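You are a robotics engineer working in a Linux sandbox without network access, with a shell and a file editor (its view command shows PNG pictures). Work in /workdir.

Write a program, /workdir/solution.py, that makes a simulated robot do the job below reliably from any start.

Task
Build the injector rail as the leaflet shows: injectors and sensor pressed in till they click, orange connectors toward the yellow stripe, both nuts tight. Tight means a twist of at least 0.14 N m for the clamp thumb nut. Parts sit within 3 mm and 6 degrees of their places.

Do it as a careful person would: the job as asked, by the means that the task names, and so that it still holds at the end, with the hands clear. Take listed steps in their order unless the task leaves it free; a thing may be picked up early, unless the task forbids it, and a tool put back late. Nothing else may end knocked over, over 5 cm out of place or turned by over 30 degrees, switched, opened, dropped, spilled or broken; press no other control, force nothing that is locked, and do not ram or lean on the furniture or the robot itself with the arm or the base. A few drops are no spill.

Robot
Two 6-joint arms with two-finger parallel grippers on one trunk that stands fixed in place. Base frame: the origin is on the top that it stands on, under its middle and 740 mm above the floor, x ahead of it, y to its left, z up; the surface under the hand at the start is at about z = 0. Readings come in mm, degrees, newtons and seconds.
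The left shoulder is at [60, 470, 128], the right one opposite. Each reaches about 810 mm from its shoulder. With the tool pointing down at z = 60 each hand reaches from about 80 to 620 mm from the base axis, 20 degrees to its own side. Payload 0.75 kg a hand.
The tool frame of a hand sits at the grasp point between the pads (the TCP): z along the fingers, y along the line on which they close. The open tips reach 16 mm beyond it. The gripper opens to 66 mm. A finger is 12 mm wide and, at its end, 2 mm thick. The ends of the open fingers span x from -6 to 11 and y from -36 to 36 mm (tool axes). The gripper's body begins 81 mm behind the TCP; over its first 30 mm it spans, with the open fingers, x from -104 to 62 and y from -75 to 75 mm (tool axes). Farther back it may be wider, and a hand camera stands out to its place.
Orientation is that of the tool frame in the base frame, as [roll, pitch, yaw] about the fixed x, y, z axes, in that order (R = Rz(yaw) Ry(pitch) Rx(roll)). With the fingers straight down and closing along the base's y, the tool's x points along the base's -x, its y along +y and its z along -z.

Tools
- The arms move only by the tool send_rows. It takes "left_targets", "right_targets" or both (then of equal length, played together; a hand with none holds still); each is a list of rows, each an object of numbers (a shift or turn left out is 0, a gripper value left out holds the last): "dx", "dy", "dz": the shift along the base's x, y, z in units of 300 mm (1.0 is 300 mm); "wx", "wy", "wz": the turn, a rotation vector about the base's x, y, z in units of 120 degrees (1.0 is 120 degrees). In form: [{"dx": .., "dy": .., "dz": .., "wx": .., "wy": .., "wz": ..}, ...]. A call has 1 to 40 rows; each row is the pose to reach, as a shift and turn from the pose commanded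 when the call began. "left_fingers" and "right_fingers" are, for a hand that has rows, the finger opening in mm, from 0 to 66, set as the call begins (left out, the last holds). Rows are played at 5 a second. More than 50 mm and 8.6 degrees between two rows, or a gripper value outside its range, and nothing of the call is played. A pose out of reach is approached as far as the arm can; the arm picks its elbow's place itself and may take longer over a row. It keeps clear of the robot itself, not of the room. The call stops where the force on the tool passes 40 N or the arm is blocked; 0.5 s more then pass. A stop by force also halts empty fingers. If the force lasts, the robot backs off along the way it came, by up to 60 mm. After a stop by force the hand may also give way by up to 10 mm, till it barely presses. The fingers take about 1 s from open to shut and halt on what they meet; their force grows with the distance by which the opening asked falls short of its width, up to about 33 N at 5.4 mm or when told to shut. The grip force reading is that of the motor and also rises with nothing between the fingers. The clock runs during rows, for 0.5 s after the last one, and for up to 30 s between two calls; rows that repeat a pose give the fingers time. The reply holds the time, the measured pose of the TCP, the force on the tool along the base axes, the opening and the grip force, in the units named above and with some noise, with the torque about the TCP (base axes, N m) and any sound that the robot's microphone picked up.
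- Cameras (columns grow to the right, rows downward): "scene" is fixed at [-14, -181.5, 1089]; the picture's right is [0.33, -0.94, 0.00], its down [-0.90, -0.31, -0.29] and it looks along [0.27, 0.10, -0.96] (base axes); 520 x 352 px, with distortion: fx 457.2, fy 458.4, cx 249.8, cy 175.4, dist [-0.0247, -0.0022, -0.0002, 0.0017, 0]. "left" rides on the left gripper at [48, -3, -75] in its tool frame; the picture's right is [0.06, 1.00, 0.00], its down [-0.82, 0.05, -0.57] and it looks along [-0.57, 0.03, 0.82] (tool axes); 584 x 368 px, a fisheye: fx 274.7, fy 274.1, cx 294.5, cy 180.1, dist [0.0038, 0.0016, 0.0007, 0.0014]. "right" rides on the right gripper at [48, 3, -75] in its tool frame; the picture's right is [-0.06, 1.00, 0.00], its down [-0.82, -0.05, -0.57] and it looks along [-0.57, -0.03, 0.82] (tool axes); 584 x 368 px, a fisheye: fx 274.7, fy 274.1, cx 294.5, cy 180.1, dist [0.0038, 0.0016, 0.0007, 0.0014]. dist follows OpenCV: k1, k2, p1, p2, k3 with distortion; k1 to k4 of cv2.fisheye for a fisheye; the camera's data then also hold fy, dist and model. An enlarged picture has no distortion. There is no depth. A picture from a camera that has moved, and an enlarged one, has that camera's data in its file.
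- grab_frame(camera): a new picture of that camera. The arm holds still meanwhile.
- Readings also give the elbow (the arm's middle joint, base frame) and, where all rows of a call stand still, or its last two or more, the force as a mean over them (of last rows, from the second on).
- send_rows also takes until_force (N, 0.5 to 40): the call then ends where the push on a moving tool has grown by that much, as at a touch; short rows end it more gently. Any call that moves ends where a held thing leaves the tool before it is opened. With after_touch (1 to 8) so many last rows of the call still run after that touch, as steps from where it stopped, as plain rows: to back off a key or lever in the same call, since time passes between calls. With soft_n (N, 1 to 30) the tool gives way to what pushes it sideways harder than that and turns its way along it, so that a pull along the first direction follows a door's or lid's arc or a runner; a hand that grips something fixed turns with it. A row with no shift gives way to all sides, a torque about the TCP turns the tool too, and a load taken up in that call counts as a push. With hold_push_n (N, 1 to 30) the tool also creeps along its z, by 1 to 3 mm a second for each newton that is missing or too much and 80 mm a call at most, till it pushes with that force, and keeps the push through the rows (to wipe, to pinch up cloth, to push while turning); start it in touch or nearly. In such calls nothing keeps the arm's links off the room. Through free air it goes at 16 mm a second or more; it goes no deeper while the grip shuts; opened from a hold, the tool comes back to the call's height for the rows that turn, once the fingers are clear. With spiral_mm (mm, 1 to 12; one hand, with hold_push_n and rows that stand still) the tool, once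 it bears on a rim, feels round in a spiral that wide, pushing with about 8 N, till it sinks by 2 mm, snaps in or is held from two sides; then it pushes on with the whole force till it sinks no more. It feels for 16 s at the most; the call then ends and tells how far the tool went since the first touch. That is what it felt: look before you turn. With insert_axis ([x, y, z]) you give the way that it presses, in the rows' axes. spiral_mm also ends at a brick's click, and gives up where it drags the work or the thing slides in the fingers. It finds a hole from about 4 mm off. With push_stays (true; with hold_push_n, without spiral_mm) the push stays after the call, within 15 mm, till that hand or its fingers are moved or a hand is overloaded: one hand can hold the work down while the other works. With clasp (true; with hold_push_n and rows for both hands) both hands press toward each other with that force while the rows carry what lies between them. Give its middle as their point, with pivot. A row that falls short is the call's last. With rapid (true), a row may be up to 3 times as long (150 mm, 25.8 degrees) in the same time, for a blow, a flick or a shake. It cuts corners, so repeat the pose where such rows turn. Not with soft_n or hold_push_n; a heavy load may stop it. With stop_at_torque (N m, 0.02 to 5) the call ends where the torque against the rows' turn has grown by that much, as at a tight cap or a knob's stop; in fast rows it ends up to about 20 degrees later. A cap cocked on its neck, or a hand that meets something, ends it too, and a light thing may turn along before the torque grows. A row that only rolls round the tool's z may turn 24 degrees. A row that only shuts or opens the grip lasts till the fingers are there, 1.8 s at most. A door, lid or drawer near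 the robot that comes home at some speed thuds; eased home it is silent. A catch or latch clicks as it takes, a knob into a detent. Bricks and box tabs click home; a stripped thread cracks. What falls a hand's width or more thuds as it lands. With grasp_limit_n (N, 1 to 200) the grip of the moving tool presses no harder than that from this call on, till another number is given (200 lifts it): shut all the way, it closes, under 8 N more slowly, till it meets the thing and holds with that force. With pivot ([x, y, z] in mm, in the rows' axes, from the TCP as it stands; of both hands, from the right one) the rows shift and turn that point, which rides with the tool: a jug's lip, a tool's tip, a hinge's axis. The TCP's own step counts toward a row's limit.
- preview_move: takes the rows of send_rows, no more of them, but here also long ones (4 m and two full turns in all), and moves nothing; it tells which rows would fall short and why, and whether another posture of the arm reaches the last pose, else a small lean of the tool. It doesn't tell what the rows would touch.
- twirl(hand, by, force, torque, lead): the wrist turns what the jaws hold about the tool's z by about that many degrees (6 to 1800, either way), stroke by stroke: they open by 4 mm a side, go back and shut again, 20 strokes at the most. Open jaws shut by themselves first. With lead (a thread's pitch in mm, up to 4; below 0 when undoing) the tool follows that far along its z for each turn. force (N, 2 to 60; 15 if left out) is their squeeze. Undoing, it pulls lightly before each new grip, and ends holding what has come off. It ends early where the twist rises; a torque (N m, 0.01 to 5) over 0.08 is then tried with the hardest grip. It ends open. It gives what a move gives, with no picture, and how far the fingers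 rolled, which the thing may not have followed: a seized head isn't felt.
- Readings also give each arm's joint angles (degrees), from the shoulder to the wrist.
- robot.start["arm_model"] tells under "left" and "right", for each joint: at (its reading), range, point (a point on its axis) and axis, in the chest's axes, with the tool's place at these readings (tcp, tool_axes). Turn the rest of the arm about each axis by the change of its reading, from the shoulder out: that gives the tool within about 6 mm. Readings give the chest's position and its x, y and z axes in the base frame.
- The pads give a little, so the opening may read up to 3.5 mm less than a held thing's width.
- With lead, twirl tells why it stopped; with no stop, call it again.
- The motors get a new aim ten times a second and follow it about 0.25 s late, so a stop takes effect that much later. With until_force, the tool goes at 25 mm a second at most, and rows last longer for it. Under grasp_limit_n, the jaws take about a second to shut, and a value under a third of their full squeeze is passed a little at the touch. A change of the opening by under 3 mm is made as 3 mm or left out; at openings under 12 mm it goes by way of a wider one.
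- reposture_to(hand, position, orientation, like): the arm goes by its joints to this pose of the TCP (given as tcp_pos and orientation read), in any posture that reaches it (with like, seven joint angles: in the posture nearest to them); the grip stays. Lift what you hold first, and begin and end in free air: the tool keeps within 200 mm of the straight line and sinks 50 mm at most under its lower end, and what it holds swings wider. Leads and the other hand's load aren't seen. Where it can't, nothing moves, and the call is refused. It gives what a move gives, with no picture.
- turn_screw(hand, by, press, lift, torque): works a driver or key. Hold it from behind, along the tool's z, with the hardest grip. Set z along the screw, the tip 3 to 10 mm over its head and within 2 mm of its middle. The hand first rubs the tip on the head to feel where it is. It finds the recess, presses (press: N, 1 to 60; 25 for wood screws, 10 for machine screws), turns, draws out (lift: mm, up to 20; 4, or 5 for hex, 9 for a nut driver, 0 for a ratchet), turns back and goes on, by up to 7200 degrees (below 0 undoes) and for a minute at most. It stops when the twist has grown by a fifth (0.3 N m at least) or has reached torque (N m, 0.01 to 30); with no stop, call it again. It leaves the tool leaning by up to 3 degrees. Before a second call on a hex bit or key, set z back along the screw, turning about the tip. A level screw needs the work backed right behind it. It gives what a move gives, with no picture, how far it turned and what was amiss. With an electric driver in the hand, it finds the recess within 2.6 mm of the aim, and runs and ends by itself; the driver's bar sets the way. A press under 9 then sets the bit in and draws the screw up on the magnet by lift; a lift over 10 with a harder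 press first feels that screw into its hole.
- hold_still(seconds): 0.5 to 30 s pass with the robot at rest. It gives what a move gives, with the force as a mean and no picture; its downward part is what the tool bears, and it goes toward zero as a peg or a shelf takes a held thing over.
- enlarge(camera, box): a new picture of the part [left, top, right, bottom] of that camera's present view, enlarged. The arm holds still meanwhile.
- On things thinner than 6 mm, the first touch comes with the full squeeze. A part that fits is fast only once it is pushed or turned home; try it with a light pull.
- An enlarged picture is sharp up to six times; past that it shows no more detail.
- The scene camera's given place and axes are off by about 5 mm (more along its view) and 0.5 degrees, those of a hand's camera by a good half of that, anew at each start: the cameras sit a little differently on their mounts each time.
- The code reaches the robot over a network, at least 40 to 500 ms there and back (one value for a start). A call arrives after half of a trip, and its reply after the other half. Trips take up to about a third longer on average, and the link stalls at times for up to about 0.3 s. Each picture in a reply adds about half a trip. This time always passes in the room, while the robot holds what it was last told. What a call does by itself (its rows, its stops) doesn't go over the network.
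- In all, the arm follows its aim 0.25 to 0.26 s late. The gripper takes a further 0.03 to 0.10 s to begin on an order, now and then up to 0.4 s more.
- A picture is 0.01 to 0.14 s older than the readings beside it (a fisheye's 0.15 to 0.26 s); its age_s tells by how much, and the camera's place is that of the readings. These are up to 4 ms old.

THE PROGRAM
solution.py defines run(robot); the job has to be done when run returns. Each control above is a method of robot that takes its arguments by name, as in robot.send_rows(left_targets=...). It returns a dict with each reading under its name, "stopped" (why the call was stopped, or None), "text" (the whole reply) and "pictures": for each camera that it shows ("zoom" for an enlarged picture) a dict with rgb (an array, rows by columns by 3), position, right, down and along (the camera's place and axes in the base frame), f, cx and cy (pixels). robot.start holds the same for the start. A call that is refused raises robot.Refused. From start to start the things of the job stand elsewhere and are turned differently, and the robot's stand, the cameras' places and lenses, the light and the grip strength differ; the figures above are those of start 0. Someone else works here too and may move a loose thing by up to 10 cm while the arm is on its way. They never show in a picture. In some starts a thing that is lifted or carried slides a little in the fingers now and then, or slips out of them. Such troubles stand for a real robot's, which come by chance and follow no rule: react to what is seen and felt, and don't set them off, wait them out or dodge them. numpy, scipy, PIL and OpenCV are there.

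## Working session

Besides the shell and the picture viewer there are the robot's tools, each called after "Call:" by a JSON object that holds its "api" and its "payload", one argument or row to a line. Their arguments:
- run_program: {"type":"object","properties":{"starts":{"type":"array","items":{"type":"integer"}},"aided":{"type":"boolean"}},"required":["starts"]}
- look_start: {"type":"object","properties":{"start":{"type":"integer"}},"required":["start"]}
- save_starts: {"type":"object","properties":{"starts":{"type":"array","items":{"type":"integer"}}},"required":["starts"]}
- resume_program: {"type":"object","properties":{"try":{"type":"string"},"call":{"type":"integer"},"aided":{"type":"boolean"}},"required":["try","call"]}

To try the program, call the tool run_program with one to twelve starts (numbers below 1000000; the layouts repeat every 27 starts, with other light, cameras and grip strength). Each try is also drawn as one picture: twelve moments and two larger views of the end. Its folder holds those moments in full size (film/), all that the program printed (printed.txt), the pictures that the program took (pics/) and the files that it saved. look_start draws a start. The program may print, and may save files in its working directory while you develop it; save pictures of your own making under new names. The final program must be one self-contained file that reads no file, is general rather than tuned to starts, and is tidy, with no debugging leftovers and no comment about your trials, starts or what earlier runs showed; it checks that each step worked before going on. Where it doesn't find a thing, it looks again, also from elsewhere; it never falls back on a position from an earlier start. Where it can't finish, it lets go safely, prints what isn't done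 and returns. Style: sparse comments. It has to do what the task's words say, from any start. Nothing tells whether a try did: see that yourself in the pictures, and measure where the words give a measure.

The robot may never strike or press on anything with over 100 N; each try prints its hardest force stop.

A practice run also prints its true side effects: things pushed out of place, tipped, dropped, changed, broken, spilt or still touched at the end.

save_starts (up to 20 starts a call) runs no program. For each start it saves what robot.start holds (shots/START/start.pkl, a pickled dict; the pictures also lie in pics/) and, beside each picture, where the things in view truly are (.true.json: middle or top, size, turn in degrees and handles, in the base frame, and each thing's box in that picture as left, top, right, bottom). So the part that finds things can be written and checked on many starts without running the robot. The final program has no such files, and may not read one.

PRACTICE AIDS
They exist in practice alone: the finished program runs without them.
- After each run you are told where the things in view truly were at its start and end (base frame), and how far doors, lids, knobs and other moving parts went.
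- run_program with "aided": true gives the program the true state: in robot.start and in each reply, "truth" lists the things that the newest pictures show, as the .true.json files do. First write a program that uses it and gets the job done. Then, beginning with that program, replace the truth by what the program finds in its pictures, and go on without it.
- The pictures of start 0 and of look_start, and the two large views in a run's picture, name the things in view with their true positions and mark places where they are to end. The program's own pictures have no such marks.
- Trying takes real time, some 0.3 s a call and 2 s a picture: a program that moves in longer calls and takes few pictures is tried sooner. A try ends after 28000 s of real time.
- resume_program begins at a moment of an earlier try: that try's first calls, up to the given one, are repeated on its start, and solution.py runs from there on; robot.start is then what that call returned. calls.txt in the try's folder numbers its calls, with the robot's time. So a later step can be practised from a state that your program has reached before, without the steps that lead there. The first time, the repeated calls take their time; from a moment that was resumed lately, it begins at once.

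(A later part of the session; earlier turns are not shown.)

```bash
cd /workdir; sed -n 620,1130p solution.py
```

```text
    @property
    def middle(self):
        return apply(self.T, self.centre)

    def bottom(self, T):
        return apply(T, self.cloud)[:, 2].min()

    def distance(self, points, limit=30.):
        points = points[norm(points - self.middle, axis=1) < self.radius + limit]
        if len(points):
            points = apply(inv(self.T), points)
            for s in self.shape:
                if s.planes is not None:
                    limit = min(limit, (points @ s.planes[:, :3].T + s.planes[:, 3]).max(1).min())
        return limit


def clearance(points, things, limit=30.):
    return min([limit] + [t.distance(points, limit) for t in things])


# ---------------------------------------------------------------- spotting things by their colours

# Redness and yellowness, against the table's, at a colour's paler and deeper end; tolerance; least brightness.
TINTS = {'red': ((.45, -.08), (1.2, -.1), .16, -1.5), 'orange': ((.33, .35), (.6, .85), .12, -1.2), 'yellow': ((.07, .55), (.1, 1.2), .12, -.8),
         'brass': ((.08, .29), (.2, .7), .07, -1), 'wood': ((.1, .14), (.13, .2), .05, -.7), 'green': ((-.28, .12), (-.9, .45), .15, -1.5),
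         'blue': ((-.25, -.4), (-.55, -.9), .15, -1.2), 'steel': ((-.06, -.12), (-.1, -.24), .05, -.6), 'white': ((-.03, -.09), (-.06, -.14), .05, -.1)}


def patch(xs, ys, z):
    return np.array(list(itertools.product(xs, ys, [z])), float)


def border(x0, x1, y0, y1, z, out):
    """Points round a rectangle, that far outside it: as many at its ends as along its sides."""
    xs, ys = np.linspace(x0, x1, 7)[1:-1], np.linspace(y0, y1, 7)[1:-1]
    return np.vstack([patch(xs, (y0 - out, y1 + out), z), patch((x0 - out, x1 + out), ys, z)])


def lying(radius, roll=0):
    return shift(0, 0, radius) @ spin(Y * 90) @ spin(Z * roll)


FACE = spin(X * 63.2)
# For each kind: where it shows which colour, or does not; the first colour is the one to go by.
LOOKS = {
    'leaflet': [('white', apply(FACE, border(-210, 210, 0, 297, 0, -9))), ('not white', apply(FACE, border(-210, 210, 0, 297, 0, 14))),
                ('not white', patch(range(-200, 201, 50), [-8], 0)), ('white', apply(FACE, patch(range(-200, 201, 50), [8], 0)))],
    'rail': [('red', border(-108, 146, -17, 17, 32, -4)), ('not red', border(-108, 146, -17, 17, 20, 12)), ('yellow', patch(range(-72, 73, 18), [-32], 4))],
    'clamped rail': [('blue', ring(8, 57, SENSOR_PORT, n=6)), ('steel', patch(range(-80, 81, 40), (-6, 6), 83)), ('orange', patch(PORTS, [-21], 66))],
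    'long block': [('wood', border(-100, 100, -35, 35, 30, -4)), ('not wood', border(-100, 100, -35, 35, 24, 7))],
    'square block': [('wood', border(-30, 30, -30, 30, 18, -4)), ('not wood', border(-30, 30, -30, 30, 14, 7))],
    'bar': [('steel', border(-106, 106, -11, 11, 8, -3)), ('not steel', border(-106, 106, -11, 11, 6, 5)), ('not steel', patch(PORTS, [0], 8))],
    'injector': [('orange', patch((-3, 3), (16, 21), 48)), ('black', np.vstack([ring(8, z, n=6) for z in (44, 56)])),
                 ('brass', np.vstack([ring(1.5, z, n=2) for z in (67, 74)])), ('not black', ring(18, 50, n=6))],
    'sensor': [('blue', np.vstack([ring(5, z, n=4) for z in (25, 33)])), ('brass', np.vstack([ring(2, 5, n=3), ring(4, 14, n=3)])), ('black', ring(2, 43, n=3))],
    'nut': [('brass', ring(7.5, 13, n=8)), ('not brass', ring(17, 10, n=10)), ('not black', ring(17, 10, n=10))],
    'seal': [('green', ring(6.5, 7, n=8)), ('not green', ring(15, 5, n=8))],
}
RESTS = {'injector': [lying(11, -10), lying(11, 190), shift(0, 0, 3)], 'sensor': [lying(10.4)], 'seal': [np.eye(4)], 'nut': [np.eye(4)]}
TUMBLED = {'seal': [lying(9)], 'nut': [lying(11), shift(0, 0, 16) @ spin(X * 180)]}
TABLE = np.stack(np.meshgrid(np.arange(-60., 720, 4), np.arange(-680., 681, 4), [0.], indexing='ij'), -1)[:, :, 0]


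class View:
    """A wide picture as maps of colours; fingers, arms and the leaflet are left out."""

    def __init__(self, picture, leaflets=()):
        self.picture, self.eye = picture, inv(picture.pose)
        r, g, b = np.log(cv2.GaussianBlur(picture.rgb.astype('f4'), (0, 0), .6) + 8).transpose(2, 0, 1)
        tone = np.dstack([r - g, g - b, (r + g + b) / 3])
        self.clear = np.pad(np.ones(np.array(r.shape) - 2, 'f4'), 1)
        for leaflet in leaflets:
            corners = leaflet.shape[0].points
            edges = np.vstack([np.linspace(p, q, 9) for p, q in itertools.combinations(corners, 2)])
            c = apply(self.eye @ leaflet.T, edges)
            if (c[:, 2] > 0).any():
                outer = cv2.convexHull(picture.project(c[c[:, 2] > 0]).astype('i4'))
                cv2.fillConvexPoly(self.clear, outer, 0)
        at, weight = self.pixels(TABLE[25:120:2, 40:-40:2].reshape(-1, 3))
        table = tone[at][weight > 0] if (weight > 0).sum() > 30 else tone.reshape(-1, 3)
        tone -= np.median(table[table[:, 2] > np.percentile(table[:, 2], 85) - .5], 0)
        self.maps = {'black': (-(tone[..., 2] + .5) / .3).clip(0, 1)}
        for colour, (pale, deep, tolerance, darkest) in TINTS.items():
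            d, span = tone[..., :2] - pale, np.subtract(deep, pale)
            d -= (d @ span / (span @ span)).clip(0, 1)[..., None] * span
            self.maps[colour] = np.exp(-(d ** 2).sum(2) / tolerance ** 2) * ((tone[..., 2] - darkest) / .2).clip(0, 1)
        for colour in ('steel', 'white'):
            self.maps[colour][picture.rgb.min(2) > 238] = 1
        self.maps.update({'not ' + colour: 1 - m for colour, m in self.maps.items()})
        glint = cv2.morphologyEx(tone[..., 2], cv2.MORPH_TOPHAT, np.ones((21, 21))) > .18
        self.maps['brass'][glint & (picture.rgb[..., :2].min(2) > 222)] = 1
        bulk = cv2.morphologyEx((self.maps['black'] > .3).astype('u1'), cv2.MORPH_OPEN, np.ones((25, 25)))
        for _ in range(12):
            bulk = cv2.dilate(bulk, np.ones((5, 5))) & (self.maps['black'] > .1)
        self.clear *= 1 - cv2.dilate(bulk, np.ones((3, 3)))

    def pixels(self, points):
        """Where points show, and how well: near and steep is best."""
        c = apply(self.eye, points)
        u = (self.picture.project(c) + .5).clip(0, np.array(self.clear.shape[::-1]) - 1).astype(int)
        at = u[:, 1], u[:, 0]
        return at, self.clear[at] * (c[:, 2] > 10) * (400 * self.picture.pose[2, 3] / (c * c).sum(1)) ** 6


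def shown(views, colour, points):
    """The share of those points (along the last axis but one) in sight that show a colour."""
    total, weight = 0, 1e-12
    for view in views:
        at, w = view.pixels(points.reshape(-1, 3))
        total, weight = total + w * view.maps[colour][at], weight + w
    share, seen = (total / weight).reshape(points.shape[:-1]), (weight > 1e-9).reshape(points.shape[:-1])
    return share.mean(-1) / (.8 * seen.mean(-1) + .2)


def ground(points, things):
    """The height of the flat tops under these points."""
    top = np.zeros(points.shape[:-1])
    for thing in things:
        p = apply(inv(thing.T), points)
        for s in thing.shape:
            low, high = s.points.min(0), s.points.max(0)
            if len(s.points) == 8 and high[0] - low[0] > 50:
                top = np.maximum(top, ((p > low) & (p < high))[..., :2].all(-1) * (high[2] + thing.T[2, 3]))
    return top


def spot(kind, views, supports=(), near=None):
    """Where the views show things of a kind, on the table or on the supports: (score, pose), best first."""
    chance, found = np.random.default_rng(0), []
    level = ground(TABLE, supports)
    for rest in RESTS.get(kind, [np.eye(4)]):
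        key = apply(rest, LOOKS[kind][0][1].mean(0))
        rest = shift(-key[0], -key[1], 0) @ rest
        probes = [(colour, apply(rest, points)) for colour, points in LOOKS[kind]]
        radius = max(norm(points[:, :2], axis=1).max() for _, points in probes)
        size = np.ptp(probes[0][1][:, :2], axis=0).prod() / 16
        mask = (shown(views, probes[0][0], (TABLE + Z * (level + key[2])[..., None])[:, :, None]) > .35).astype('u1')
        count, labels = cv2.connectedComponents(cv2.dilate(mask, np.ones((3, 3))))

        def judge(H):
            c, s = np.cos(H[:, 3:]), np.sin(H[:, 3:])
            shares = [shown(views, colour, H[:, None, :3] + np.dstack([c * p[:, 0] - s * p[:, 1], s * p[:, 0] + c * p[:, 1], 0 * c + p[:, 2]]))
                      for colour, p in probes]
            return np.sqrt(shares[0] * np.prod(np.array(shares[1:]) + .03, 0) ** (1 / (len(shares) - 1)))

        for label in range(1, count):
            if mask[labels == label].sum() < max(2, size / 5):
                continue
            cells = np.c_[TABLE[labels == label][:, :2], level[labels == label]]
            n = int(radius * 30)
            H = np.c_[cells[chance.integers(len(cells), size=n)], chance.uniform(0, 2 * np.pi, n)]
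            if near is not None:
                H = np.r_[apply(near, key * (1, 1, 0)), np.radians(heading(near[:3, 0]))] + chance.normal(0, (12, 12, 0, .03), (500, 4))
            for sigma in np.array([6, 4, 2.5, 1.5, 1]) * max(.5, radius / 70):
                H = np.repeat(H[np.argsort(-judge(H))[:12]], 20, 0)
                H[np.arange(240) % 20 > 0] += chance.normal(0, sigma * np.array([1, 1, 0, 1 / radius]), (228, 4))
            scores = judge(H)
            x, y, z, yaw = H[scores.argmax()]
            found.append((scores.max(), shift(x, y, z) @ spin(Z * np.degrees(yaw)) @ rest))
    return sorted(found, key=lambda f: -f[0])


# ---------------------------------------------------------------- calibration


class Calibration:
    """A Kalman filter over both arms' errors and the rail's place (x, y, z, turn)."""

    def __init__(self, arms, rail):
        self.arms, self.rail = arms, rail
        spread = [1.2, .6, .6, 3, 2.5, 3, 2, 2, 1.5, 2.5, 2.5, 4.5, .3, .3, .3]
        self.x, self.P = np.r_[arms[0].error, arms[1].error, np.zeros(4)], np.diag(np.r_[spread, spread, 1, 1, 1, 1]) ** 2
        self.place_rail(rail.T)

    def place_rail(self, T, spread=(12, 12, .3, 2)):
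        self.x[30:] = T[0, 3], T[1, 3], 0, heading(T[:3, 0])
        self.P[30:], self.P[:, 30:] = 0, 0
        self.P[30:, 30:] = np.diag(spread) ** 2
        self.publish()

    def publish(self):
        self.arms[0].error, self.arms[1].error = self.x[:15], self.x[15:30]
        self.rail.T = pose(turn(Z * self.x[33]), self.x[30:33])

    def linearised(self, arm, picture, T, centre, own_fingers=False):
        """How far T, as seen in the picture, is from what the state foretells, and how that changes with the state."""
        seen, first = inv(picture.pose) @ T, 15 * self.arms.index(arm)

        def miss(x):
            tool = arm.tool_at(picture.q, x[first:first + 15])
            foretold = tool if own_fingers else pose(turn(Z * x[33]), x[30:33])
            return difference(tool @ arm.mount(x[first:first + 15]) @ seen, foretold, centre)

        now = miss(self.x)
        return now, np.array([(miss(self.x + .01 * e) - now) * 100 for e in np.eye(34)]).T

    def update(self, arm, picture, fit, own_fingers=False):
        miss, J = self.linearised(arm, picture, fit.T, fit.centre, own_fingers)
        noise = 4 * inv(fit.info + 1e-4 * np.eye(6)) + np.diag([.25, .25, .3, .12, .12, .12]) ** 2
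        S = J @ self.P @ J.T + noise
        if miss @ inv(S) @ miss > 60:
            return False
        K = self.P @ J.T @ inv(S)
        self.x, self.P = self.x - K @ miss, self.P - K @ J @ self.P
        self.publish()
        return True

    def follow(self, arm, picture, fit, play=1.):
        """Learns from a sight of the rail, which may have slid a little, or else have been moved."""
        self.P[30:, 30:] += np.diag([.7, .7, 0, .3]) ** 2 * play
        if not self.update(arm, picture, fit):
            self.place_rail(fit.T)
            self.update(arm, picture, fit)


# ---------------------------------------------------------------- moving about


class Mover:
    """Keeps the arms clear of the things."""

    def __init__(self, robot):
        self.robot = robot
        self.arms = [Arm(robot, 'left'), Arm(robot, 'right')]
        self.things = [Thing('pole', np.eye(4))] + [Thing('foot', shift(60, y, 0)) for y in (470, -470)]
        self.things += [Thing('wall', shift(780, 0, 0)), Thing('wall', spin(Z * 90))]
        self.place_wall()

    def place_wall(self):
        """The bench stands in a corner; the wall on the left is taken to be just past the arm's foot, or past the outermost thing."""
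        y = self.arms[0].wall = max([590] + [thing.middle[1] + 190 for thing in self.of(*PLACES)])
        self.of('wall')[1].T[1, 3] = y

    def of(self, *kinds):
        return [t for t in self.things if t.kind in kinds]

    def others(self, *but):
        return [t for t in self.things if t not in but]

    def room(self, arm, q, floor=30., enough=25.):
        """The least gap between the arm, with what it holds, and the things or a floor."""
        elbow, wrist, _ = skeleton(q + arm.error[:6])
        tool = arm.tool_at(q)
        points = hand_points(arm.opening)
        if arm.held:
            points = np.vstack([points, apply(arm.hold, arm.held.cloud)])
        points = apply(tool, points)
        things = self.others(arm.held)
        gap = min(clearance(points, things, enough), points[:, 2].min() - floor + enough, arm.elbow_room(q))
        forearm = apply(arm.base, np.linspace(elbow, wrist, 12))
        return min(gap, clearance(forearm, [t for t in things if t.kind != 'foot'], enough + 40) - 40)

    def raised(self, arm, q, height):
        """Postures that lift the tool to a height, giving way where the arm is too short or too near the wall."""
        out, T = [q], arm.tool_at(q)
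        while T[2, 3] < height - 1:
            T = arm.within_reach(shift(0, 0, min(15, height - T[2, 3])) @ T)
            for _ in range(12):
                if arm.reaches(T):
                    break
                inward = unit((arm.base[:3, 3] - T[:3, 3]) * (1, 1, 0))
                if arm.solve(T)[2] < LOWEST[2]:
                    T = shift(*3 * inward) @ T
                elif arm.elbow_room(arm.solve(T)) <= 22:
                    T = shift(*-3 * inward) @ T
                else:
                    T = nudge(T, np.r_[0, 0, 0, np.cross(Z, inward) * (1.5 if arm.solve(T)[4] > HIGHEST[4] else -1.5)])
            if not arm.reaches(T) or np.abs(arm.solve(T) - out[-1]).max() > 25:
                break
            out.append(arm.solve(T))
        return out

    def free(self, arm, a, b, gap):
        return all(self.room(arm, q) >= gap for q in [a] + arm.steps(a, b, 20)[::-1])

    def route(self, arm, goal):
        """The legs of a way to a posture: up, across and down."""
        low = min(arm.tool[2, 3], arm.tool_at(goal)[2, 3])
        chance = np.random.default_rng(0)
        for gap, detours in ((24, 0), (14, 0), (14, 25), (5, 25)):
            for height in low + np.array([0, 25, 50, 85, 130, 190]):
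                up, down = self.raised(arm, arm.q, height), self.raised(arm, goal, height)[::-1]
                if min(self.room(arm, up[-1]), self.room(arm, down[0])) < gap:
                    continue
                if min(self.room(arm, q, 0) - min(3, self.room(arm, ends, 0) - 1) for leg, ends in ((up, arm.q), (down, goal)) for q in leg) < 0:
                    continue
                if self.free(arm, up[-1], down[0], gap):
                    return up[1:], down[:1], down[1:]
                for _ in range(detours):
                    via = ((up[-1] + down[0]) / 2 + chance.normal(0, (15, 25, 25, 15, 20, 50)) - (0, 20, 0, 0, 0, 0)).clip(LOWEST, HIGHEST)
                    if self.free(arm, via, up[-1], gap) and self.free(arm, via, down[0], gap):
                        return up[1:], [via, down[0]], down[1:]
        raise Trouble('no clear way for the %s arm' % arm.side)

    def go(self, arm, T):
        T = arm.within_reach(T)
        if not arm.reaches(T, -1):
            raise Trouble('out of reach')
        for other in self.arms:
            if other is not arm and not other.parked:
                self.park(other)
        self.travel(arm, T)
        arm.parked = False

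    def park(self, arm):
        self.travel(arm, pose(downward(), (270, 470 * arm.sign, 260)))
        arm.parked = True

    def travel(self, arm, T):
        arm.felt = 0.
        arm.arrive([q for leg in self.route(arm, arm.solve(T)) for q in leg + leg[-1:]])
# ---------------------------------------------------------------- choosing grasps

# For each part: height of the grasp on its axis, how far the fingertips go past it, the opening to come with and to shut to, squeeze.
GRIPS = {'seal': (8, 3, 29, 14.5, 200), 'injector': (71.5, 4.5, 27, 0, 20), 'sensor': (30, 4.5, 32, 0, 20),
         'bar': (4, 1, 33, 0, 15), 'nut': (10, 6.5, 33, 0, 10)}
WIDTH = {'seal': 18, 'injector': 9, 'sensor': 21, 'bar': 22, 'nut': 22}  # between the fingers
NOZZLE = 13
SINK = {'injector': 22, 'sensor': 8}  # how far the hand goes on down once the part has entered its port


def upright(T):
    return T[2, 2] > .7


def inverted(T):
    return T[2, 2] < -.7


def turned(seat, step=15):
    return [seat @ spin(Z * a) for a in range(0, 360, step)]


def grasp_pose(kind, azimuth, lean, height):
    """The tool's pose in the part's frame."""
    depth, pad = GRIPS[kind][1], 0 if kind == 'nut' else PAD
    if kind in ('seal', 'bar', 'nut') and abs(lean) < 60:
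        depth -= (8.3 - pad) * abs(np.sin(np.radians(lean)))
    return pose(downward(azimuth, lean), Z * height) @ shift(-pad, 0, depth - 16)


def grasps(kind, T, final):
    """Grasps of a part that rests at T, each with how awkward it is; only final ones can take it to its place."""
    height, up = GRIPS[kind][0] - 2.5 * (kind == 'seal' and not final), heading(T[2, :2])
    if kind == 'bar':
        return [(shift(x, 0, 0) @ grasp_pose(kind, azimuth, lean, height), abs(lean) / 15 + abs(x) / 4)
                for azimuth in (0, 180) for lean in (0, -12, 12, -24, 24) + (-40, 40) * (not final) for x in (0,) + (-40, 40) * (not final)]
    if kind in TUMBLED and final and not upright(T):
        return []
    if kind == 'nut' and inverted(T):
        over = shift(0, 0, 18) @ spin(X * 180)
        return [(over @ G, cost) for G, cost in grasps(kind, T @ over, final)]
    if upright(T):
        level = [azimuth for azimuth in up + np.arange(0, 360, 15) if abs(T[2, :3] @ downward(azimuth)[:, 1]) < .1]
        most = {'nut': 0, 'seal': 24}.get(kind, 90) if final else 90
        return [(grasp_pose(kind, azimuth, lean, height), abs(lean) / 8 + (lean / 10) ** 2 * (final and kind == 'seal'))
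                for azimuth in level for lean in (0, -12, 12, -24, 24, 40, -49) if abs(lean) <= most]
    if kind in TUMBLED:
        ways = [(0, lean, height) for lean in (40, 49, 70, 90, 115)]
    else:
        heights = [height] + [NOZZLE] * (kind == 'injector' and not final)
        ways = list(itertools.product((0, -15, 15, -30, 30), (45, 52, 60, 70, 90) + (110, 130) * (not final), heights))
    return [(grasp_pose(kind, up + side + roll, lean * sign, at), abs(roll) / 12 + abs(lean - 56) / 20 + 3 * (sign < 0 and kind == 'injector') + 3 * (at != height))
            for side, sign in ((0, 1), (180, -1)) for roll, lean, at in ways]


class Planner(Mover):
    def __init__(self, robot):
        super().__init__(robot)
        self.tried = []
        blade = FINGER[::5] + 16 * Y
        self.hull = np.vstack([lattice(*PALM, 40), lattice((30, 63), (-10, 10), (-95, -66), 40), lattice((-105, -40), (-23, 23), (-140, -80), 70),
                               blade, blade * (1, -1, 1)])

    def strain(self, arm, poses, fine=False):
        """How near the arm is to its limits, its foot and the wall, at these poses and just over them; for fine work a bent elbow is steadier."""
        q = np.array([arm.solve(poses), arm.solve(shift(0, 0, 25) @ poses)])
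        q[1, ..., 2] = q[1, ..., 2].clip(LOWEST[2])
        hand = self.hull @ poses[..., :3, :3].swapaxes(-1, -2) + poses[..., None, :3, 3] - arm.base[:3, 3] * (1, 1, 0)
        foot = np.hypot((np.hypot(hand[..., 0], hand[..., 1]) - 104).clip(0), (hand[..., 2] - 72).clip(0)).min(-1) - 8
        spare = np.concatenate([np.minimum(q - LOWEST, HIGHEST - q).min(0), np.stack([foot, arm.elbow_room(q).min(0) - 22], -1)], -1)
        cost = (1 - spare / (10, 10, 22, 20, 12, 10, 14, 30)).clip(0) @ (2, 2, 4, 2, 2, 3, 5, 2) + (35 - q[0, ..., 4]).clip(0) / 8
        return np.where(spare.min(-1) < 0, np.inf, cost + fine * (68 - q[0, ..., 2]).clip(0) / 4)

    def staleness(self, poses):
        """A cost for each time that such tool poses have been tried before."""
        return 2 * sum((norm(poses[..., :3, 3] - T[:3, 3], axis=-1) < 10) & ((poses[..., :3, :3] * T[:3, :3]).sum((-1, -2)) > 2.6) for T in self.tried)

    def crowding(self, T, opening, thing, lenient=False):
        """How near the open hand is to other things, at T and on its way there."""
        points, floor = apply(T, hand_points(opening)), min(0, thing.bottom(thing.T))
        if points[:, 2].min() < floor + 1 or apply(T, HAND_BODY)[:, 2].min() < floor + 9 - 4 * lenient:
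            return np.inf
        gap = clearance(np.vstack([points, points[::2] + 12 * Z, points[1::2] + 25 * Z]), self.others(thing), 10)
        return np.inf if gap < 1.5 - lenient else (10 - gap) / 3

    def gape(self, T, thing):
        """The cost of coming at a thing, and the opening to come with; in a tight spot the backs of the fingers may brush what is beside it."""
        wide, width = GRIPS[thing.kind][2], WIDTH[thing.kind]
        cost = self.crowding(T, wide, thing)
        return (cost, wide) if cost < np.inf else (3 * self.crowding(T, width, thing) + 2, width + 6)

    def carry(self, thing, T, targets, limit=np.inf, fine=False):
        """The best way to take a thing from T to one of the target poses: (cost, arm, grasp, target), or None."""
        opening, targets, best, options = GRIPS[thing.kind][2], np.array(targets), None, []
        for G, cost in grasps(thing.kind, T, fine):
            for arm in self.arms:
                total = cost + self.strain(arm, T @ G) + self.strain(arm, targets @ G, fine) + self.staleness(T @ G) + self.staleness(targets @ G)
                options += [(total[k], arm, G, k) for k in np.flatnonzero(total < limit)]
        at_pick, weighed, sunk = {}, 0, shift(0, 0, -SINK.get(thing.kind, 0) * fine)
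        for total, arm, G, k in sorted(options, key=lambda o: o[0]):
            if total >= limit or (best and weighed > 60):
                break
            if id(G) not in at_pick:
                at_pick[id(G)] = self.gape(T @ G, thing)[0]
            total += at_pick[id(G)]
            if total < limit:
                total += self.crowding(sunk @ targets[k] @ G, opening - 3, thing)
                weighed += 1
            if total < limit:
                limit, best = total, (total, arm, G, targets[k])
        return best

    def free_spots(self, thing, goal):
        """Places on the table that both the arm nearest the thing and the arm nearest its goal reach, best first."""
        giver, taker = (min(self.arms, key=lambda arm: norm(arm.base[:3, 3] - p)) for p in (thing.middle, goal))
        spots, out = [], []
        for x, y in itertools.product(range(120, 500, 25), range(-400, 401, 25)):
            away = {arm: norm(arm.base[:2, 3] - (x, y)) for arm in self.arms}
            farthest = max(away[giver], away[taker], 480)
            if farthest < 580 and min(away.values()) > 260:
                gap = clearance(ring(thing.radius * .7, 8, x, y, 12), self.others(thing), 70)
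                if gap > 22:
                    spots.append((farthest / 15 - gap / 10 + norm(thing.middle[:2] - (x, y)) / 400, x, y))
        for _, x, y in sorted(spots):
            if all(np.hypot(x - u, y - v) > 60 for u, v in out):
                out.append((x, y))
        return out[:10]

    def relay(self, thing, targets, limit):
        """The best first leg to a free spot on the table from where a thing can go on to its targets, or None."""
        if limit < 2.5:
            return None
        round_one, spots = thing.kind in TUMBLED, self.free_spots(thing, targets[0, :3, 3])
        usual = max(RESTS.get(thing.kind, [np.eye(4)])[:2], key=lambda R: R[2, :3] @ thing.T[2, :3])
        best = None
        # A seal or nut that cannot be stood up at once is first laid on its side, facing a better way.
        for rest in [usual] + TUMBLED.get(thing.kind, [])[:not upright(thing.T)]:
            direct = rest is usual
            rest = shift(*-apply(rest, thing.centre)[:2], 0) @ rest
            for count, (x, y) in enumerate(spots):
                for yaw in [0] if round_one and direct else range(0, 360, 30):
                    T = shift(x, y, 0) @ spin(Z * yaw) @ rest
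                    second = self.carry(thing, T, targets if direct else turned(shift(x, y, 0), 30), limit, fine=direct)
                    first = second and self.carry(thing, thing.T, turned(T) if round_one else [T], (limit - second[0]) * 2)
                    if first:
                        limit, best = second[0] + first[0] / 2, first
                if best and count >= 2:
                    break
            if best:
                return best


# ---------------------------------------------------------------- finding and measuring

KINDS = ('long block', 'square block', 'bar', 'injector', 'sensor', 'nut', 'seal')
STATIONS = [(290, 110), (120, 170), (260, 400), (440, 370), (450, 130), (70, 10), (330, 560), (130, 320), (560, 250), (200, 250), (340, -30)]


def resting(kind, T, give=1):
    """The spread of a thing's pose where it rests; with more give, it may be propped up."""
    if kind == 'bar':
        return spread_along(T, (6, 6, .4 * give, .3, .5 * give, 6))
    if kind in RESTS and abs(T[2, 2]) < .7:
        return spread_along(turn(Z * heading(T[:3, 2])), (6, 6, .3 * give, 4 if kind == 'injector' else .1, .6 * give, 6))
    return spread_along(np.eye(3), (6, 6, .4 * give, .5 * give, .5 * give, .1 if kind in ('seal', 'nut', 'sensor') else 6))


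def levelled(thing, T):
    """The nearest pose in which a thing stands straight or lies flat."""
    axis = T[:3, 2]
    S = nudge(T, np.r_[0, 0, 0, angles(swing(axis, axis * (Z if abs(axis[2]) > .7 else X + Y)))], thing.centre)
    return shift(0, 0, thing.bottom(T) - thing.bottom(S)) @ S


def tumbles(thing, T, level, arm):
    """The other ways in which a seal or a nut may rest where it is."""
    homeward = heading(arm.base[:3, 3] - T[:3, 3])
    ways = [spin(Z * (homeward + yaw)) @ TUMBLED[thing.kind][0] for yaw in range(-75, 90 if thing.kind == 'seal' else 270, 30)]
    ways += RESTS[thing.kind] + TUMBLED[thing.kind][1:]
    return [shift(*(apply(T, thing.centre) - apply(S, thing.centre))[:2], level) @ S for S in ways if between(S[:3, 2], T[:3, 2]) > 10]


class Finder(Planner):
    def __init__(self, robot):
        super().__init__(robot)
        self.rail, self.cal, self.surveyed = None, None, False
        self.fitted = {}  # the parts' seats on the rail, by kind and place
        self.letdowns = []  # kinds and places of things that were not to be had where they seemed to be

    def vacant(self, kind):
        return [x for x in PLACES[kind] if (kind, x) not in self.fitted]

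    def lacking(self, kind):
        return len(self.of(kind)) < (len(self.vacant(kind)) if kind in PLACES else 1)

    def screens(self, arm, thing):
        out = [(fingers(arm.opening), arm.tool)]
        if arm.held not in (None, thing):
            out.append((arm.held.shape, arm.tool @ arm.hold))
```

```bash
cd /workdir; sed -n 1130,1530p solution.py
```

```text
            out.append((arm.held.shape, arm.tool @ arm.hold))
        if thing is not self.rail:
            out.append((self.rail.shape, self.rail.T))
        return out

    def overlook(self, arm, point, distance=400, lowest=300):
        """Takes the camera to where it looks down on a point, clear of the fingers; false if it cannot."""
        options = []
        for yaw, pitch, roll in itertools.product(range(0, 360, 20), range(-25, 66, 10), (0, -20, 20)):
            T = arm.view(point, distance, downward(yaw, pitch, roll), 15)
            T = shift(0, 0, max(0, lowest - T[2, 3])) @ T
            slant = between(apply(T, arm.mount()[:3, 3]) - point, Z)
            options.append((self.strain(arm, T) + (slant / 15) ** 2 + norm(arm.solve(T) - arm.q) / 90, T))
        for cost, T in sorted(options, key=lambda o: o[0])[:40]:
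            if cost < np.inf and self.room(arm, arm.solve(T)) >= 25:
                self.go(arm, T)
                if not arm.held and arm.opening < 60:
                    arm.grip(66, rows=3)
                return True
        return False

    def nearest_arm(self, point):
        return min(self.arms, key=lambda arm: norm(arm.base[:3, 3] - point) + 60 * arm.parked)

    def tour(self, near=None):
        """Takes the hands over the table, first round a point if one is given, and yields the arm at each stop."""
        stops = [] if near is None else [(self.nearest_arm(near), near * (1, 1, 0) + d) for d in np.vstack([0 * Z, ring(110, 0, n=3)])]
        for stations in (STATIONS[:5], STATIONS[5:]):
            stops += [(arm, np.array([x, y * arm.sign, 0.])) for arm in sorted(self.arms, key=lambda a: a.parked) for x, y in stations]
        for arm, point in stops:
            if self.overlook(arm, point):
                yield arm

    def scene(self):
        return Picture(self.robot.grab_frame(camera='scene')['pictures']['scene'])

    def get_bearings(self):
        """Finds the leaflet and the rail, calibrates the arms on the rail, and then finds the rest."""
        for arm in self.arms:
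            self.park(arm)
        for picture in itertools.chain([self.scene()], (arm.look() for arm in self.tour())):
            for kind in ('leaflet', 'rail'):
                found = [] if self.of(kind) else spot(kind, [View(picture, self.of('leaflet'))])
                if found and found[0][0] > .82:
                    self.things.append(Thing(kind, found[0][1]))
            if self.of('leaflet') and self.of('rail'):
                break
        if not self.of('rail'):
            raise Trouble('the rail is not to be seen')
        self.rail = self.of('rail')[0]
        self.cal = Calibration(self.arms, self.rail)
        for arm in self.arms:
            self.calibrate(arm)
        pictures, self.things = [], [thing for thing in self.things if thing.kind not in KINDS or thing.seat is not None]
        for arm in self.tour():
            pictures.append(self.scan(arm, KINDS))
            if len(pictures) >= 10 and not any(map(self.lacking, KINDS)):
                break
        for leaflet in self.of('leaflet'):
            found = spot('leaflet', [View(picture) for picture in pictures], near=leaflet.T)
            if found and found[0][0] > .85:
                leaflet.T = found[0][1]
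        self.place_wall()
        self.surveyed = True

    def calibrate(self, arm):
        """Finds the arm's errors from the sight of its fingertips, and of the rail from several sides."""
        picture = arm.look(apply(arm.tool, (0, 0, 5)), 110)

        def fitted(T):
            for colour, reach in (('dark', 8), ('black', 1.5)):
                fit = Fit(fingers(arm.opening, True, colour), T, picture, reach=reach, spread=(4, 4, 4, .3, .3, .3))
                T = fit.T
            return fit

        fit = max((fitted(shift(*depth * picture.pose[:3, 2]) @ arm.tool) for depth in (0, -5, 5, -10, 10)), key=lambda f: f.score)
        if fit.score > .4:
            self.cal.update(arm, picture, fit, True)
        known = bool(self.fitted)
        for yaw, pitch, roll, distance in ((0, 15, 0, 330), (0, -15, 0, 230), (70, 10, -20, 250), (140, 25, 0, 230), (-70, 10, 20, 250), (-140, 25, 0, 230)):
            point = apply(self.rail.T, (15, 0, 20))
            outward = (point - arm.base[:3, 3]) * (1, 1, 0)
            for back in range(0, 300, 20):
                T = shift(*-back * unit(outward)) @ arm.view(point, distance, downward(heading(outward) + yaw, pitch, roll))
                T[2, 3] = max(T[2, 3], 135)
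                if arm.reaches(T, 4) and self.room(arm, arm.solve(T)) >= 25:
                    self.go(arm, T)
                    known = (known and self.fix_rail(arm, self.rail.T, 0)) or self.spot_rail(arm)
                    break

    def fix_rail(self, arm, guess, play=1.):
        """Fits the whole rail near a guess and learns from it; false if it is not there."""
        picture = arm.look(apply(guess, (15, 0, 30)), 340)

        def fitted(T):
            for reach in (16, 2.5):
                fit = Fit(self.rail.shape, T, picture, self.screens(arm, self.rail), reach, (15, 15, 15, 4, 4, 4), slack=.5)
                T = fit.T
            return fit

        fit = fitted(guess)
        # The ports repeat, so a fit may be one port off.
        for step in (-40, 40):
            while .3 < fit.score < .93 and (other := fitted(fit.T @ shift(step, 0, 0))).score > fit.score + .03:
                fit = other
        if fit.score > .55:
            self.cal.follow(arm, picture, fit, play)
        return fit.score > .55

    def spot_rail(self, arm):
        found = spot('rail' if self.vacant('bar') else 'clamped rail', [View(arm.look(), self.of('leaflet'))])
        return any(self.fix_rail(arm, T) for score, T in found[:2] if score > .45)

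    def find_rail(self):
        """Looks for the rail anew, and gives the arm that sees it."""
        for arm in self.tour(self.rail.middle):
            if self.fix_rail(arm, self.rail.T, 9) or self.spot_rail(arm):
                for thing in self.things:
                    if thing.seat is not None:
                        thing.T = self.rail.T @ thing.seat
                return arm
        raise Trouble('the rail is not to be seen')

    def sight_rail(self, arm, point, learn=False, guess=None, spread=(2, 2, 1.2, .5, .5, .6), size=200, slides=(0, -3.5, 3.5, -7, 7)):
        """The rail as this arm's camera sees it round one of its points; where too little of it shows, as it was last known."""
        guess = self.rail.T if guess is None else guess
        picture = arm.look(apply(guess, point), size)
        for reach in (3.5, 9):
            # Little but its ports and ends tells where the rail is lengthwise.
            fits = [Fit(self.rail.shape, guess @ shift(x, 0, 0), picture, self.screens(arm, self.rail), reach, spread, point, .5) for x in slides]
            fit = max(fits, key=lambda f: f.evidence - .02 * norm(difference(f.T, guess, point)[:2]) ** 2)
            if fit.score > .55:
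                break
        else:
            if fit.count > 70 and fit.score < .4:
                raise Trouble('the rail is not where it was')
            fit.T, fit.spread = guess, spread
        if learn and fit.score > .6:
            self.cal.follow(arm, picture, fit)
            fit.T = arm.tool @ arm.mount() @ inv(picture.pose) @ fit.T
        return fit

    def identify(self, arm, thing, guesses, reach):
        """The best fit of a resting thing, from guesses, in a close picture; it may turn out to have tumbled or to be propped up."""
        kind, middle, level = thing.kind, apply(guesses[0], thing.centre), thing.bottom(guesses[0])
        picture = arm.look(middle, 2 * thing.radius + 2 * reach + 24)
        screens, sight = self.screens(arm, thing), picture.pose[:3, 3] - middle
        close = norm(sight) < 220

        def best_of(poses, reach, give=1):
            slack = .8 if kind == 'nut' and not close else .25
            return max((Fit(thing.shape, T, picture, screens, reach, resting(kind, T, give), slack=slack) for T in poses), key=lambda f: f.score)

        best = best_of([levelled(thing, T) for T in guesses], reach)
        if kind in TUMBLED and .15 < best.score < .85:
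            # From straight above, a nut looks the same either way up.
            other = best_of([T for T in tumbles(thing, best.T, level, arm) if T[2, 2] * best.T[2, 2] > -.5 or between(sight, Z) > 18], 6)
            best = other if other.score > best.score + .05 else best
        if kind in GRIPS:
            for tilts, enough in (([0 * Z], .55 if kind == 'seal' else .9), (ring(14, 0, n=4), {'seal': .65, 'bar': 0}.get(kind, .8) * (best.score > .3))):
                if best.score < enough:
                    tilted = [nudge(best.T, np.r_[0, 0, norm(a) / 5, a], thing.centre) for a in tilts]
                    propped = best_of(tilted + guesses[:1], min(reach, 6), 12)
                    best = propped if propped.score > best.score + .1 else best
            # Size tells depth poorly: what seems sunk into its support is nearer along the line of sight.
            top = ground(apply(best.T, thing.centre), self.of('rail', 'long block', 'square block', 'bar'))
            best.T = shift(*sight / sight[2] * max(0, top * (level > top - 4) - 2 * close - thing.bottom(best.T))) @ best.T
        return best

    def scan(self, arm, kinds):
        """Adds the things that this camera sees well and that are not known yet; gives its wide picture."""
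        picture = arm.look()
        view, eye = View(picture, self.of('leaflet')), picture.pose[:3, 3]
        for kind in filter(self.lacking, kinds):
            small = kind in RESTS
            found = spot(kind, [view], self.of('rail', 'long block', 'square block', 'bar') * small)
            guesses = [(T, apply(T, LOOKS[kind][0][1].mean(0))) for score, T in found if score > (.55 if small else .8)]
            while guesses and self.lacking(kind):
                first = guesses[0][1]
                same = [between(key - eye, first - eye) < 2 for _, key in guesses]
                group = [T for (T, key), alike in zip(guesses, same) if alike and not self.covered(key, eye, kind)]
                guesses = [g for g, alike in zip(guesses, same) if not alike]
                if group and between(eye - first, Z) < 38:
                    thing = Thing(kind, group[0])
                    fit = self.identify(arm, thing, group, 6)
                    thing.T = fit.T
                    # The rail's own edges can pass for a good share of a part's.
                    least = .84 if kind in ('nut', 'bar') and self.rail.distance(apply(thing.T, thing.cloud)) < 3 else .6
                    letdowns = sum(other == kind and norm(thing.middle - place) < 15 for other, place in self.letdowns)
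                    doubtful = letdowns > 1 or (small and self.covered(thing.middle, eye, None))
                    if fit.score > least and not doubtful:
                        self.things.append(thing)
        return picture

    def covered(self, point, eye, kind):
        """Whether what shows at a point is a thing that is known already."""
        return any(hidden(apply(inv(t.T), [point]), apply(inv(t.T), eye), t.shape, 9 if t.kind == kind else 2)[0] for t in self.things)

    def search(self, kind, near=None):
        """Looks till one more thing of a kind is found; if none is, doubtful places get another chance."""
        known = len(self.of(kind))
        for count, arm in enumerate(self.tour(near)):
            self.scan(arm, [kind])
            if len(self.of(kind)) > known or (known and count >= 3):
                return
        self.letdowns.clear()
        raise Trouble('no %s is to be seen' % kind)

    def check_hold(self, arm):
        """Measures how the thing sits in the fingers, between whose pads it can only slide and swivel."""
        thing, shape = arm.held, arm.held.shape
        if not arm.gripping:
            raise Trouble('the %s is not in the fingers' % thing.kind)
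        if thing.kind == 'seal':
            squash = inv(arm.hold) @ np.diag([1, min(1, (arm.opening + 1) / 18), 1, 1]) @ arm.hold
            shape = [Solid(apply(squash, s.points), s.colour) for s in shape]
        T, grasp = arm.tool @ arm.hold, apply(inv(arm.hold), BITE)
        picture, screens = arm.look(apply(T, thing.centre), 2 * thing.radius + 30), self.screens(arm, thing)
        fit = Fit(shape, T, picture, screens, 3, spread_along(arm.tool, (1, .3, .5, .15, .15, .2)), grasp)
        swivels = [nudge(fit.T, np.r_[0, 0, 0, arm.tool[:3, 1] * a], grasp) for a in ((0, -12, 12) if fit.score < .65 else (0,))]
        loose = spread_along(arm.tool, (2, .3, .7, .15, 6, .2) if thing.kind == 'seal' and fit.score > .6 else (4, .3, 4, .15, 6, .2))
        slid = max((Fit(shape, S, picture, screens, 8, loose, grasp) for S in swivels), key=lambda f: f.score)
        fit = slid if slid.score > fit.score + .08 else fit
        if fit.score < .33:
            raise Trouble('the %s sits badly in the fingers' % thing.kind)
        arm.hold = inv(arm.tool) @ fit.T
        if thing.kind == 'injector' and between(arm.hold[:3, 2], (inv(arm.taken_at) @ thing.T)[:3, 2]) > 7:
            raise Trouble('the injector has swivelled in the fingers')


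# ---------------------------------------------------------------- handling the parts

# Heights on the rail: fast in place, standing there loosely, and about to enter.
SEAT = {'seal': 29.5, 'injector': 13.5, 'sensor': 21.5, 'bar': SHOULDER, 'nut': SHOULDER + 8}
LOOSE = dict(SEAT, injector=15.5, sensor=23.5, nut=STUD_TOP - 2)
ENTRY = {'seal': RAIL_TOP, 'injector': 40.5, 'sensor': RAIL_TOP, 'bar': STUD_TOP, 'nut': STUD_TOP}
PECKS = ((0, 0), (1.2, 0), (-1.2, 0), (0, 1.2), (0, -1.2))


def port_seat(seat):
    return shift(min(PORTS, key=lambda x: abs(x - seat[0, 3])), 0, SEAT['seal'])


def cocked(seat):
    """A seal's seat in the nearest port, and the ways in which it may hang askew there."""
    seat = port_seat(seat)
    return [seat] + [nudge(seat, np.r_[0, 0, 2, a], (0, 0, 5.5)) for tilt in (25, 50, 75) for a in ring(tilt, 0, n=8)]


def sits(seat):
    return between(seat[:3, 2], Z) < 12 and norm(difference(seat, port_seat(seat), (0, 0, 5.5))[:3]) < 3


class Handler(Finder):
    def __init__(self, robot):
        super().__init__(robot)
        self.last_seen = {}
        self.shaken = 0  # mishaps since the last step that worked

    def lose(self, thing, place=None):
        self.things.remove(thing)
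        self.last_seen[thing.kind] = thing.middle if place is None else place
        if place is None:
            self.letdowns.append((thing.kind, thing.middle))

    def confirm(self, arm, thing, G, reach):
        """Measures a thing that lies before the fingers; false if it is gone, or if the grasp G no longer suits it."""
        planned = thing.T
        if thing.seat is not None:
            thing.seat, rail = self.examine(arm, thing, [thing.seat] + cocked(thing.seat), (1.2, 1.2, .8, 8, 8, .1), first=True)
            thing.T = rail @ thing.seat
        elif (fit := self.identify(arm, thing, [planned], reach)).score > .48:
            thing.T = fit.T
        else:
            self.lose(thing)
            return False
        change, T = difference(thing.T, planned, thing.centre), thing.T @ G
        for other in self.of(*KINDS):
            if other is not thing and other.seat is None and other.distance(thing.middle[None], 70) < 70:
                other.T = shift(*change[:2], 0) @ other.T
        opening = arm.opening if arm.opening > WIDTH[thing.kind] + 8 else WIDTH[thing.kind]
        return norm(change[:3]) < 12 and norm(change[3:]) < 10 and arm.reaches(T, -1) and self.crowding(T, opening, thing, True) < np.inf

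    def feel_table(self, arm, thing, G):
        """Corrects the arm's height by touching the table with the open fingers, where they are to go near it."""
        points, flat = hand_points(arm.opening), shift(0, 0, -thing.bottom(thing.T)) @ thing.T
        hand = apply(flat @ G, points)
        gap = hand[:, 2].min()
        if 1 < gap < 9 and thing.bottom(thing.T) < 7 and clearance(np.vstack([hand - gap * Z, apply(flat, thing.cloud)]), self.others(thing), 3) > 1:
            level = arm.touch(points)
            if level is not None and abs(level) < 9:
                arm.felt, thing.T = arm.felt - level, flat
            arm.line(thing.T @ G, 5)

    def pick(self, arm, thing, G):
        """Takes a thing by the grasp G; false if it did not lie as planned."""
        arm.grip(self.gape(thing.T @ G, thing)[1])
        try:
            self.go(arm, shift(0, 0, 25) @ thing.T @ G)
        except Trouble:
            self.lose(thing)
            raise
        if not self.confirm(arm, thing, G, 12):
            return False
        arm.line(shift(0, 0, 15) @ thing.T @ G)
        arm.line(thing.T @ G, 5)
        self.feel_table(arm, thing, G)
        if not self.confirm(arm, thing, G, 7):
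            return False
        T = thing.T @ G
        arm.settle(T, across=1, along=.8)
        if norm(difference(T, arm.tool)[:3]) > 4:
            raise Trouble('the hand does not get to the ' + thing.kind)
        arm.grip(*GRIPS[thing.kind][3:], 6)
        arm.held, arm.hold, arm.taken_at, thing.seat = thing, inv(arm.tool) @ thing.T, T, None
        bite, axis = apply(G, BITE), arm.hold[:3, 2]
        arm.hold = nudge(arm.hold, np.r_[0, -apply(arm.hold, bite)[1], 0, angles(swing(axis, axis * (1, 0, 1)))], bite)
        arm.line(shift(0, 0, 25) @ T)
        self.check_hold(arm)
        return True

    def let_go(self, arm, away=25 * Z):
        thing = arm.held
        thing.T = arm.tool @ arm.hold
        arm.push(0)
        arm.held = None
        arm.grip(GRIPS[thing.kind][2] - 3, rows=3)
        arm.line(shift(*away) @ arm.tool)

    def lay_down(self, arm, T):
        """Sets the held thing down with the tool near T, as low as both can go."""
        points = np.vstack([apply(arm.hold, arm.held.cloud), hand_points(arm.opening)])
        T = shift(0, 0, 2 - min(0, apply(T, points)[:, 2].min())) @ T
        self.go(arm, shift(0, 0, 20) @ T)
        arm.settle(T, across=5, along=2, tilt=2)
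        arm.touch(points)
        self.let_go(arm)

    def choose(self, kind, targets):
        """Which thing to take next, one astray on the rail first, and how: (thing, plan, whether that is only a first leg)."""
        if kind in self.last_seen or not self.of(kind):
            self.search(kind, self.last_seen.pop(kind, None))
        plans = [(self.carry(thing, thing.T, targets, fine=True), thing) for thing in self.of(kind)]
        for plan, thing in sorted(plans, key=lambda p: (self.rail.distance(p[1].cloud) > 6, p[0][0] if p[0] else np.inf)):
            relay = self.relay(thing, targets, plan[0] - 3 if plan else np.inf)
            if relay or plan:
                return thing, relay or plan, bool(relay)
        for thing in self.of(kind):
            self.lose(thing)
        raise Trouble('there is no way to carry the ' + kind)

    def fetch(self, kind, step=15):
        """Takes a thing so that it can go to a vacant place, by way of the table if need be; gives the arm, the thing and its pose there."""
        height = ENTRY[kind]
        for _ in range(10):
            strays = [thing for thing in self.of(*PLACES) if thing.kind != kind or len(self.of(kind)) > 1]
            x = max(self.vacant(kind), key=lambda x: clearance(apply(self.rail.T, [(x, 0, height)]), strays, 20))
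            thing, (_, arm, G, target), relay = self.choose(kind, self.rail.T @ np.array(turned(shift(x, 0, height), step)))
            seat = inv(self.rail.T) @ target
            self.tried.append(thing.T @ G)
            if self.pick(arm, thing, G):
                self.tried.append(target @ G)
                if not relay:
                    return arm, thing, seat
                self.lay_down(arm, target @ inv(arm.hold))
                thing.T = target
        raise Trouble('could not get hold of the ' + kind)

    def bring(self, arm, place):
        """Carries the held thing to a place on the rail, making sure of the rail from above, and measures it in the fingers."""
        if norm(difference(self.rail.T @ place @ inv(arm.hold), arm.tool)) > 45:
            above = arm.solve(arm.within_reach(self.rail.T @ place @ inv(arm.hold)))
            self.go(arm, arm.tool_at(self.raised(arm, above, arm.tool_at(above)[2, 3] + max(10, 105 - place[2, 3]))[-1]))
            self.sight_rail(arm, place[:3, 3] * (1, 1, 0) + RAIL_TOP * Z, learn=True, size=300)
        T = self.rail.T @ place @ inv(arm.hold)
        arm.line(T) if norm(difference(T, arm.tool)) < 45 else self.go(arm, T)
        self.check_hold(arm)

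    def poise(self, arm, rail, entry, lift):
        """The tool pose from which a dip by lift, or more with a stretched arm, takes the held thing to its entry pose on the rail."""
        T = rail @ entry @ inv(arm.hold)
        if not arm.reaches(T, -1):
            raise Trouble('out of reach')
        q = arm.solve(T)
        return arm.tool_at(arm.dipped(q, -lift - max(0, 60 - q[2]) / 5, arm.hold[:3, 3]))

    def align(self, arm, entry, lift, across):
        """Poises the held thing before its entry pose, as the camera sees it and the rail."""
        self.bring(arm, shift(0, 0, 14) @ entry)
        tip = arm.hold[:3, 3]
        for looks in range(6):
            rail = self.sight_rail(arm, entry[:3, 3], learn=looks == 0).T
            if looks == 0 and arm.held.kind == 'injector':
                self.glimpse_seal(arm, rail, entry)
            T = self.poise(arm, rail, entry, lift)
            if arm.settle(T, tip, 1.3 * across, 1.3, 1.3, tries=0):
                break
            arm.settle(T, tip, across, 1, 1)
        return rail

    def glimpse_seal(self, arm, rail, entry):
```

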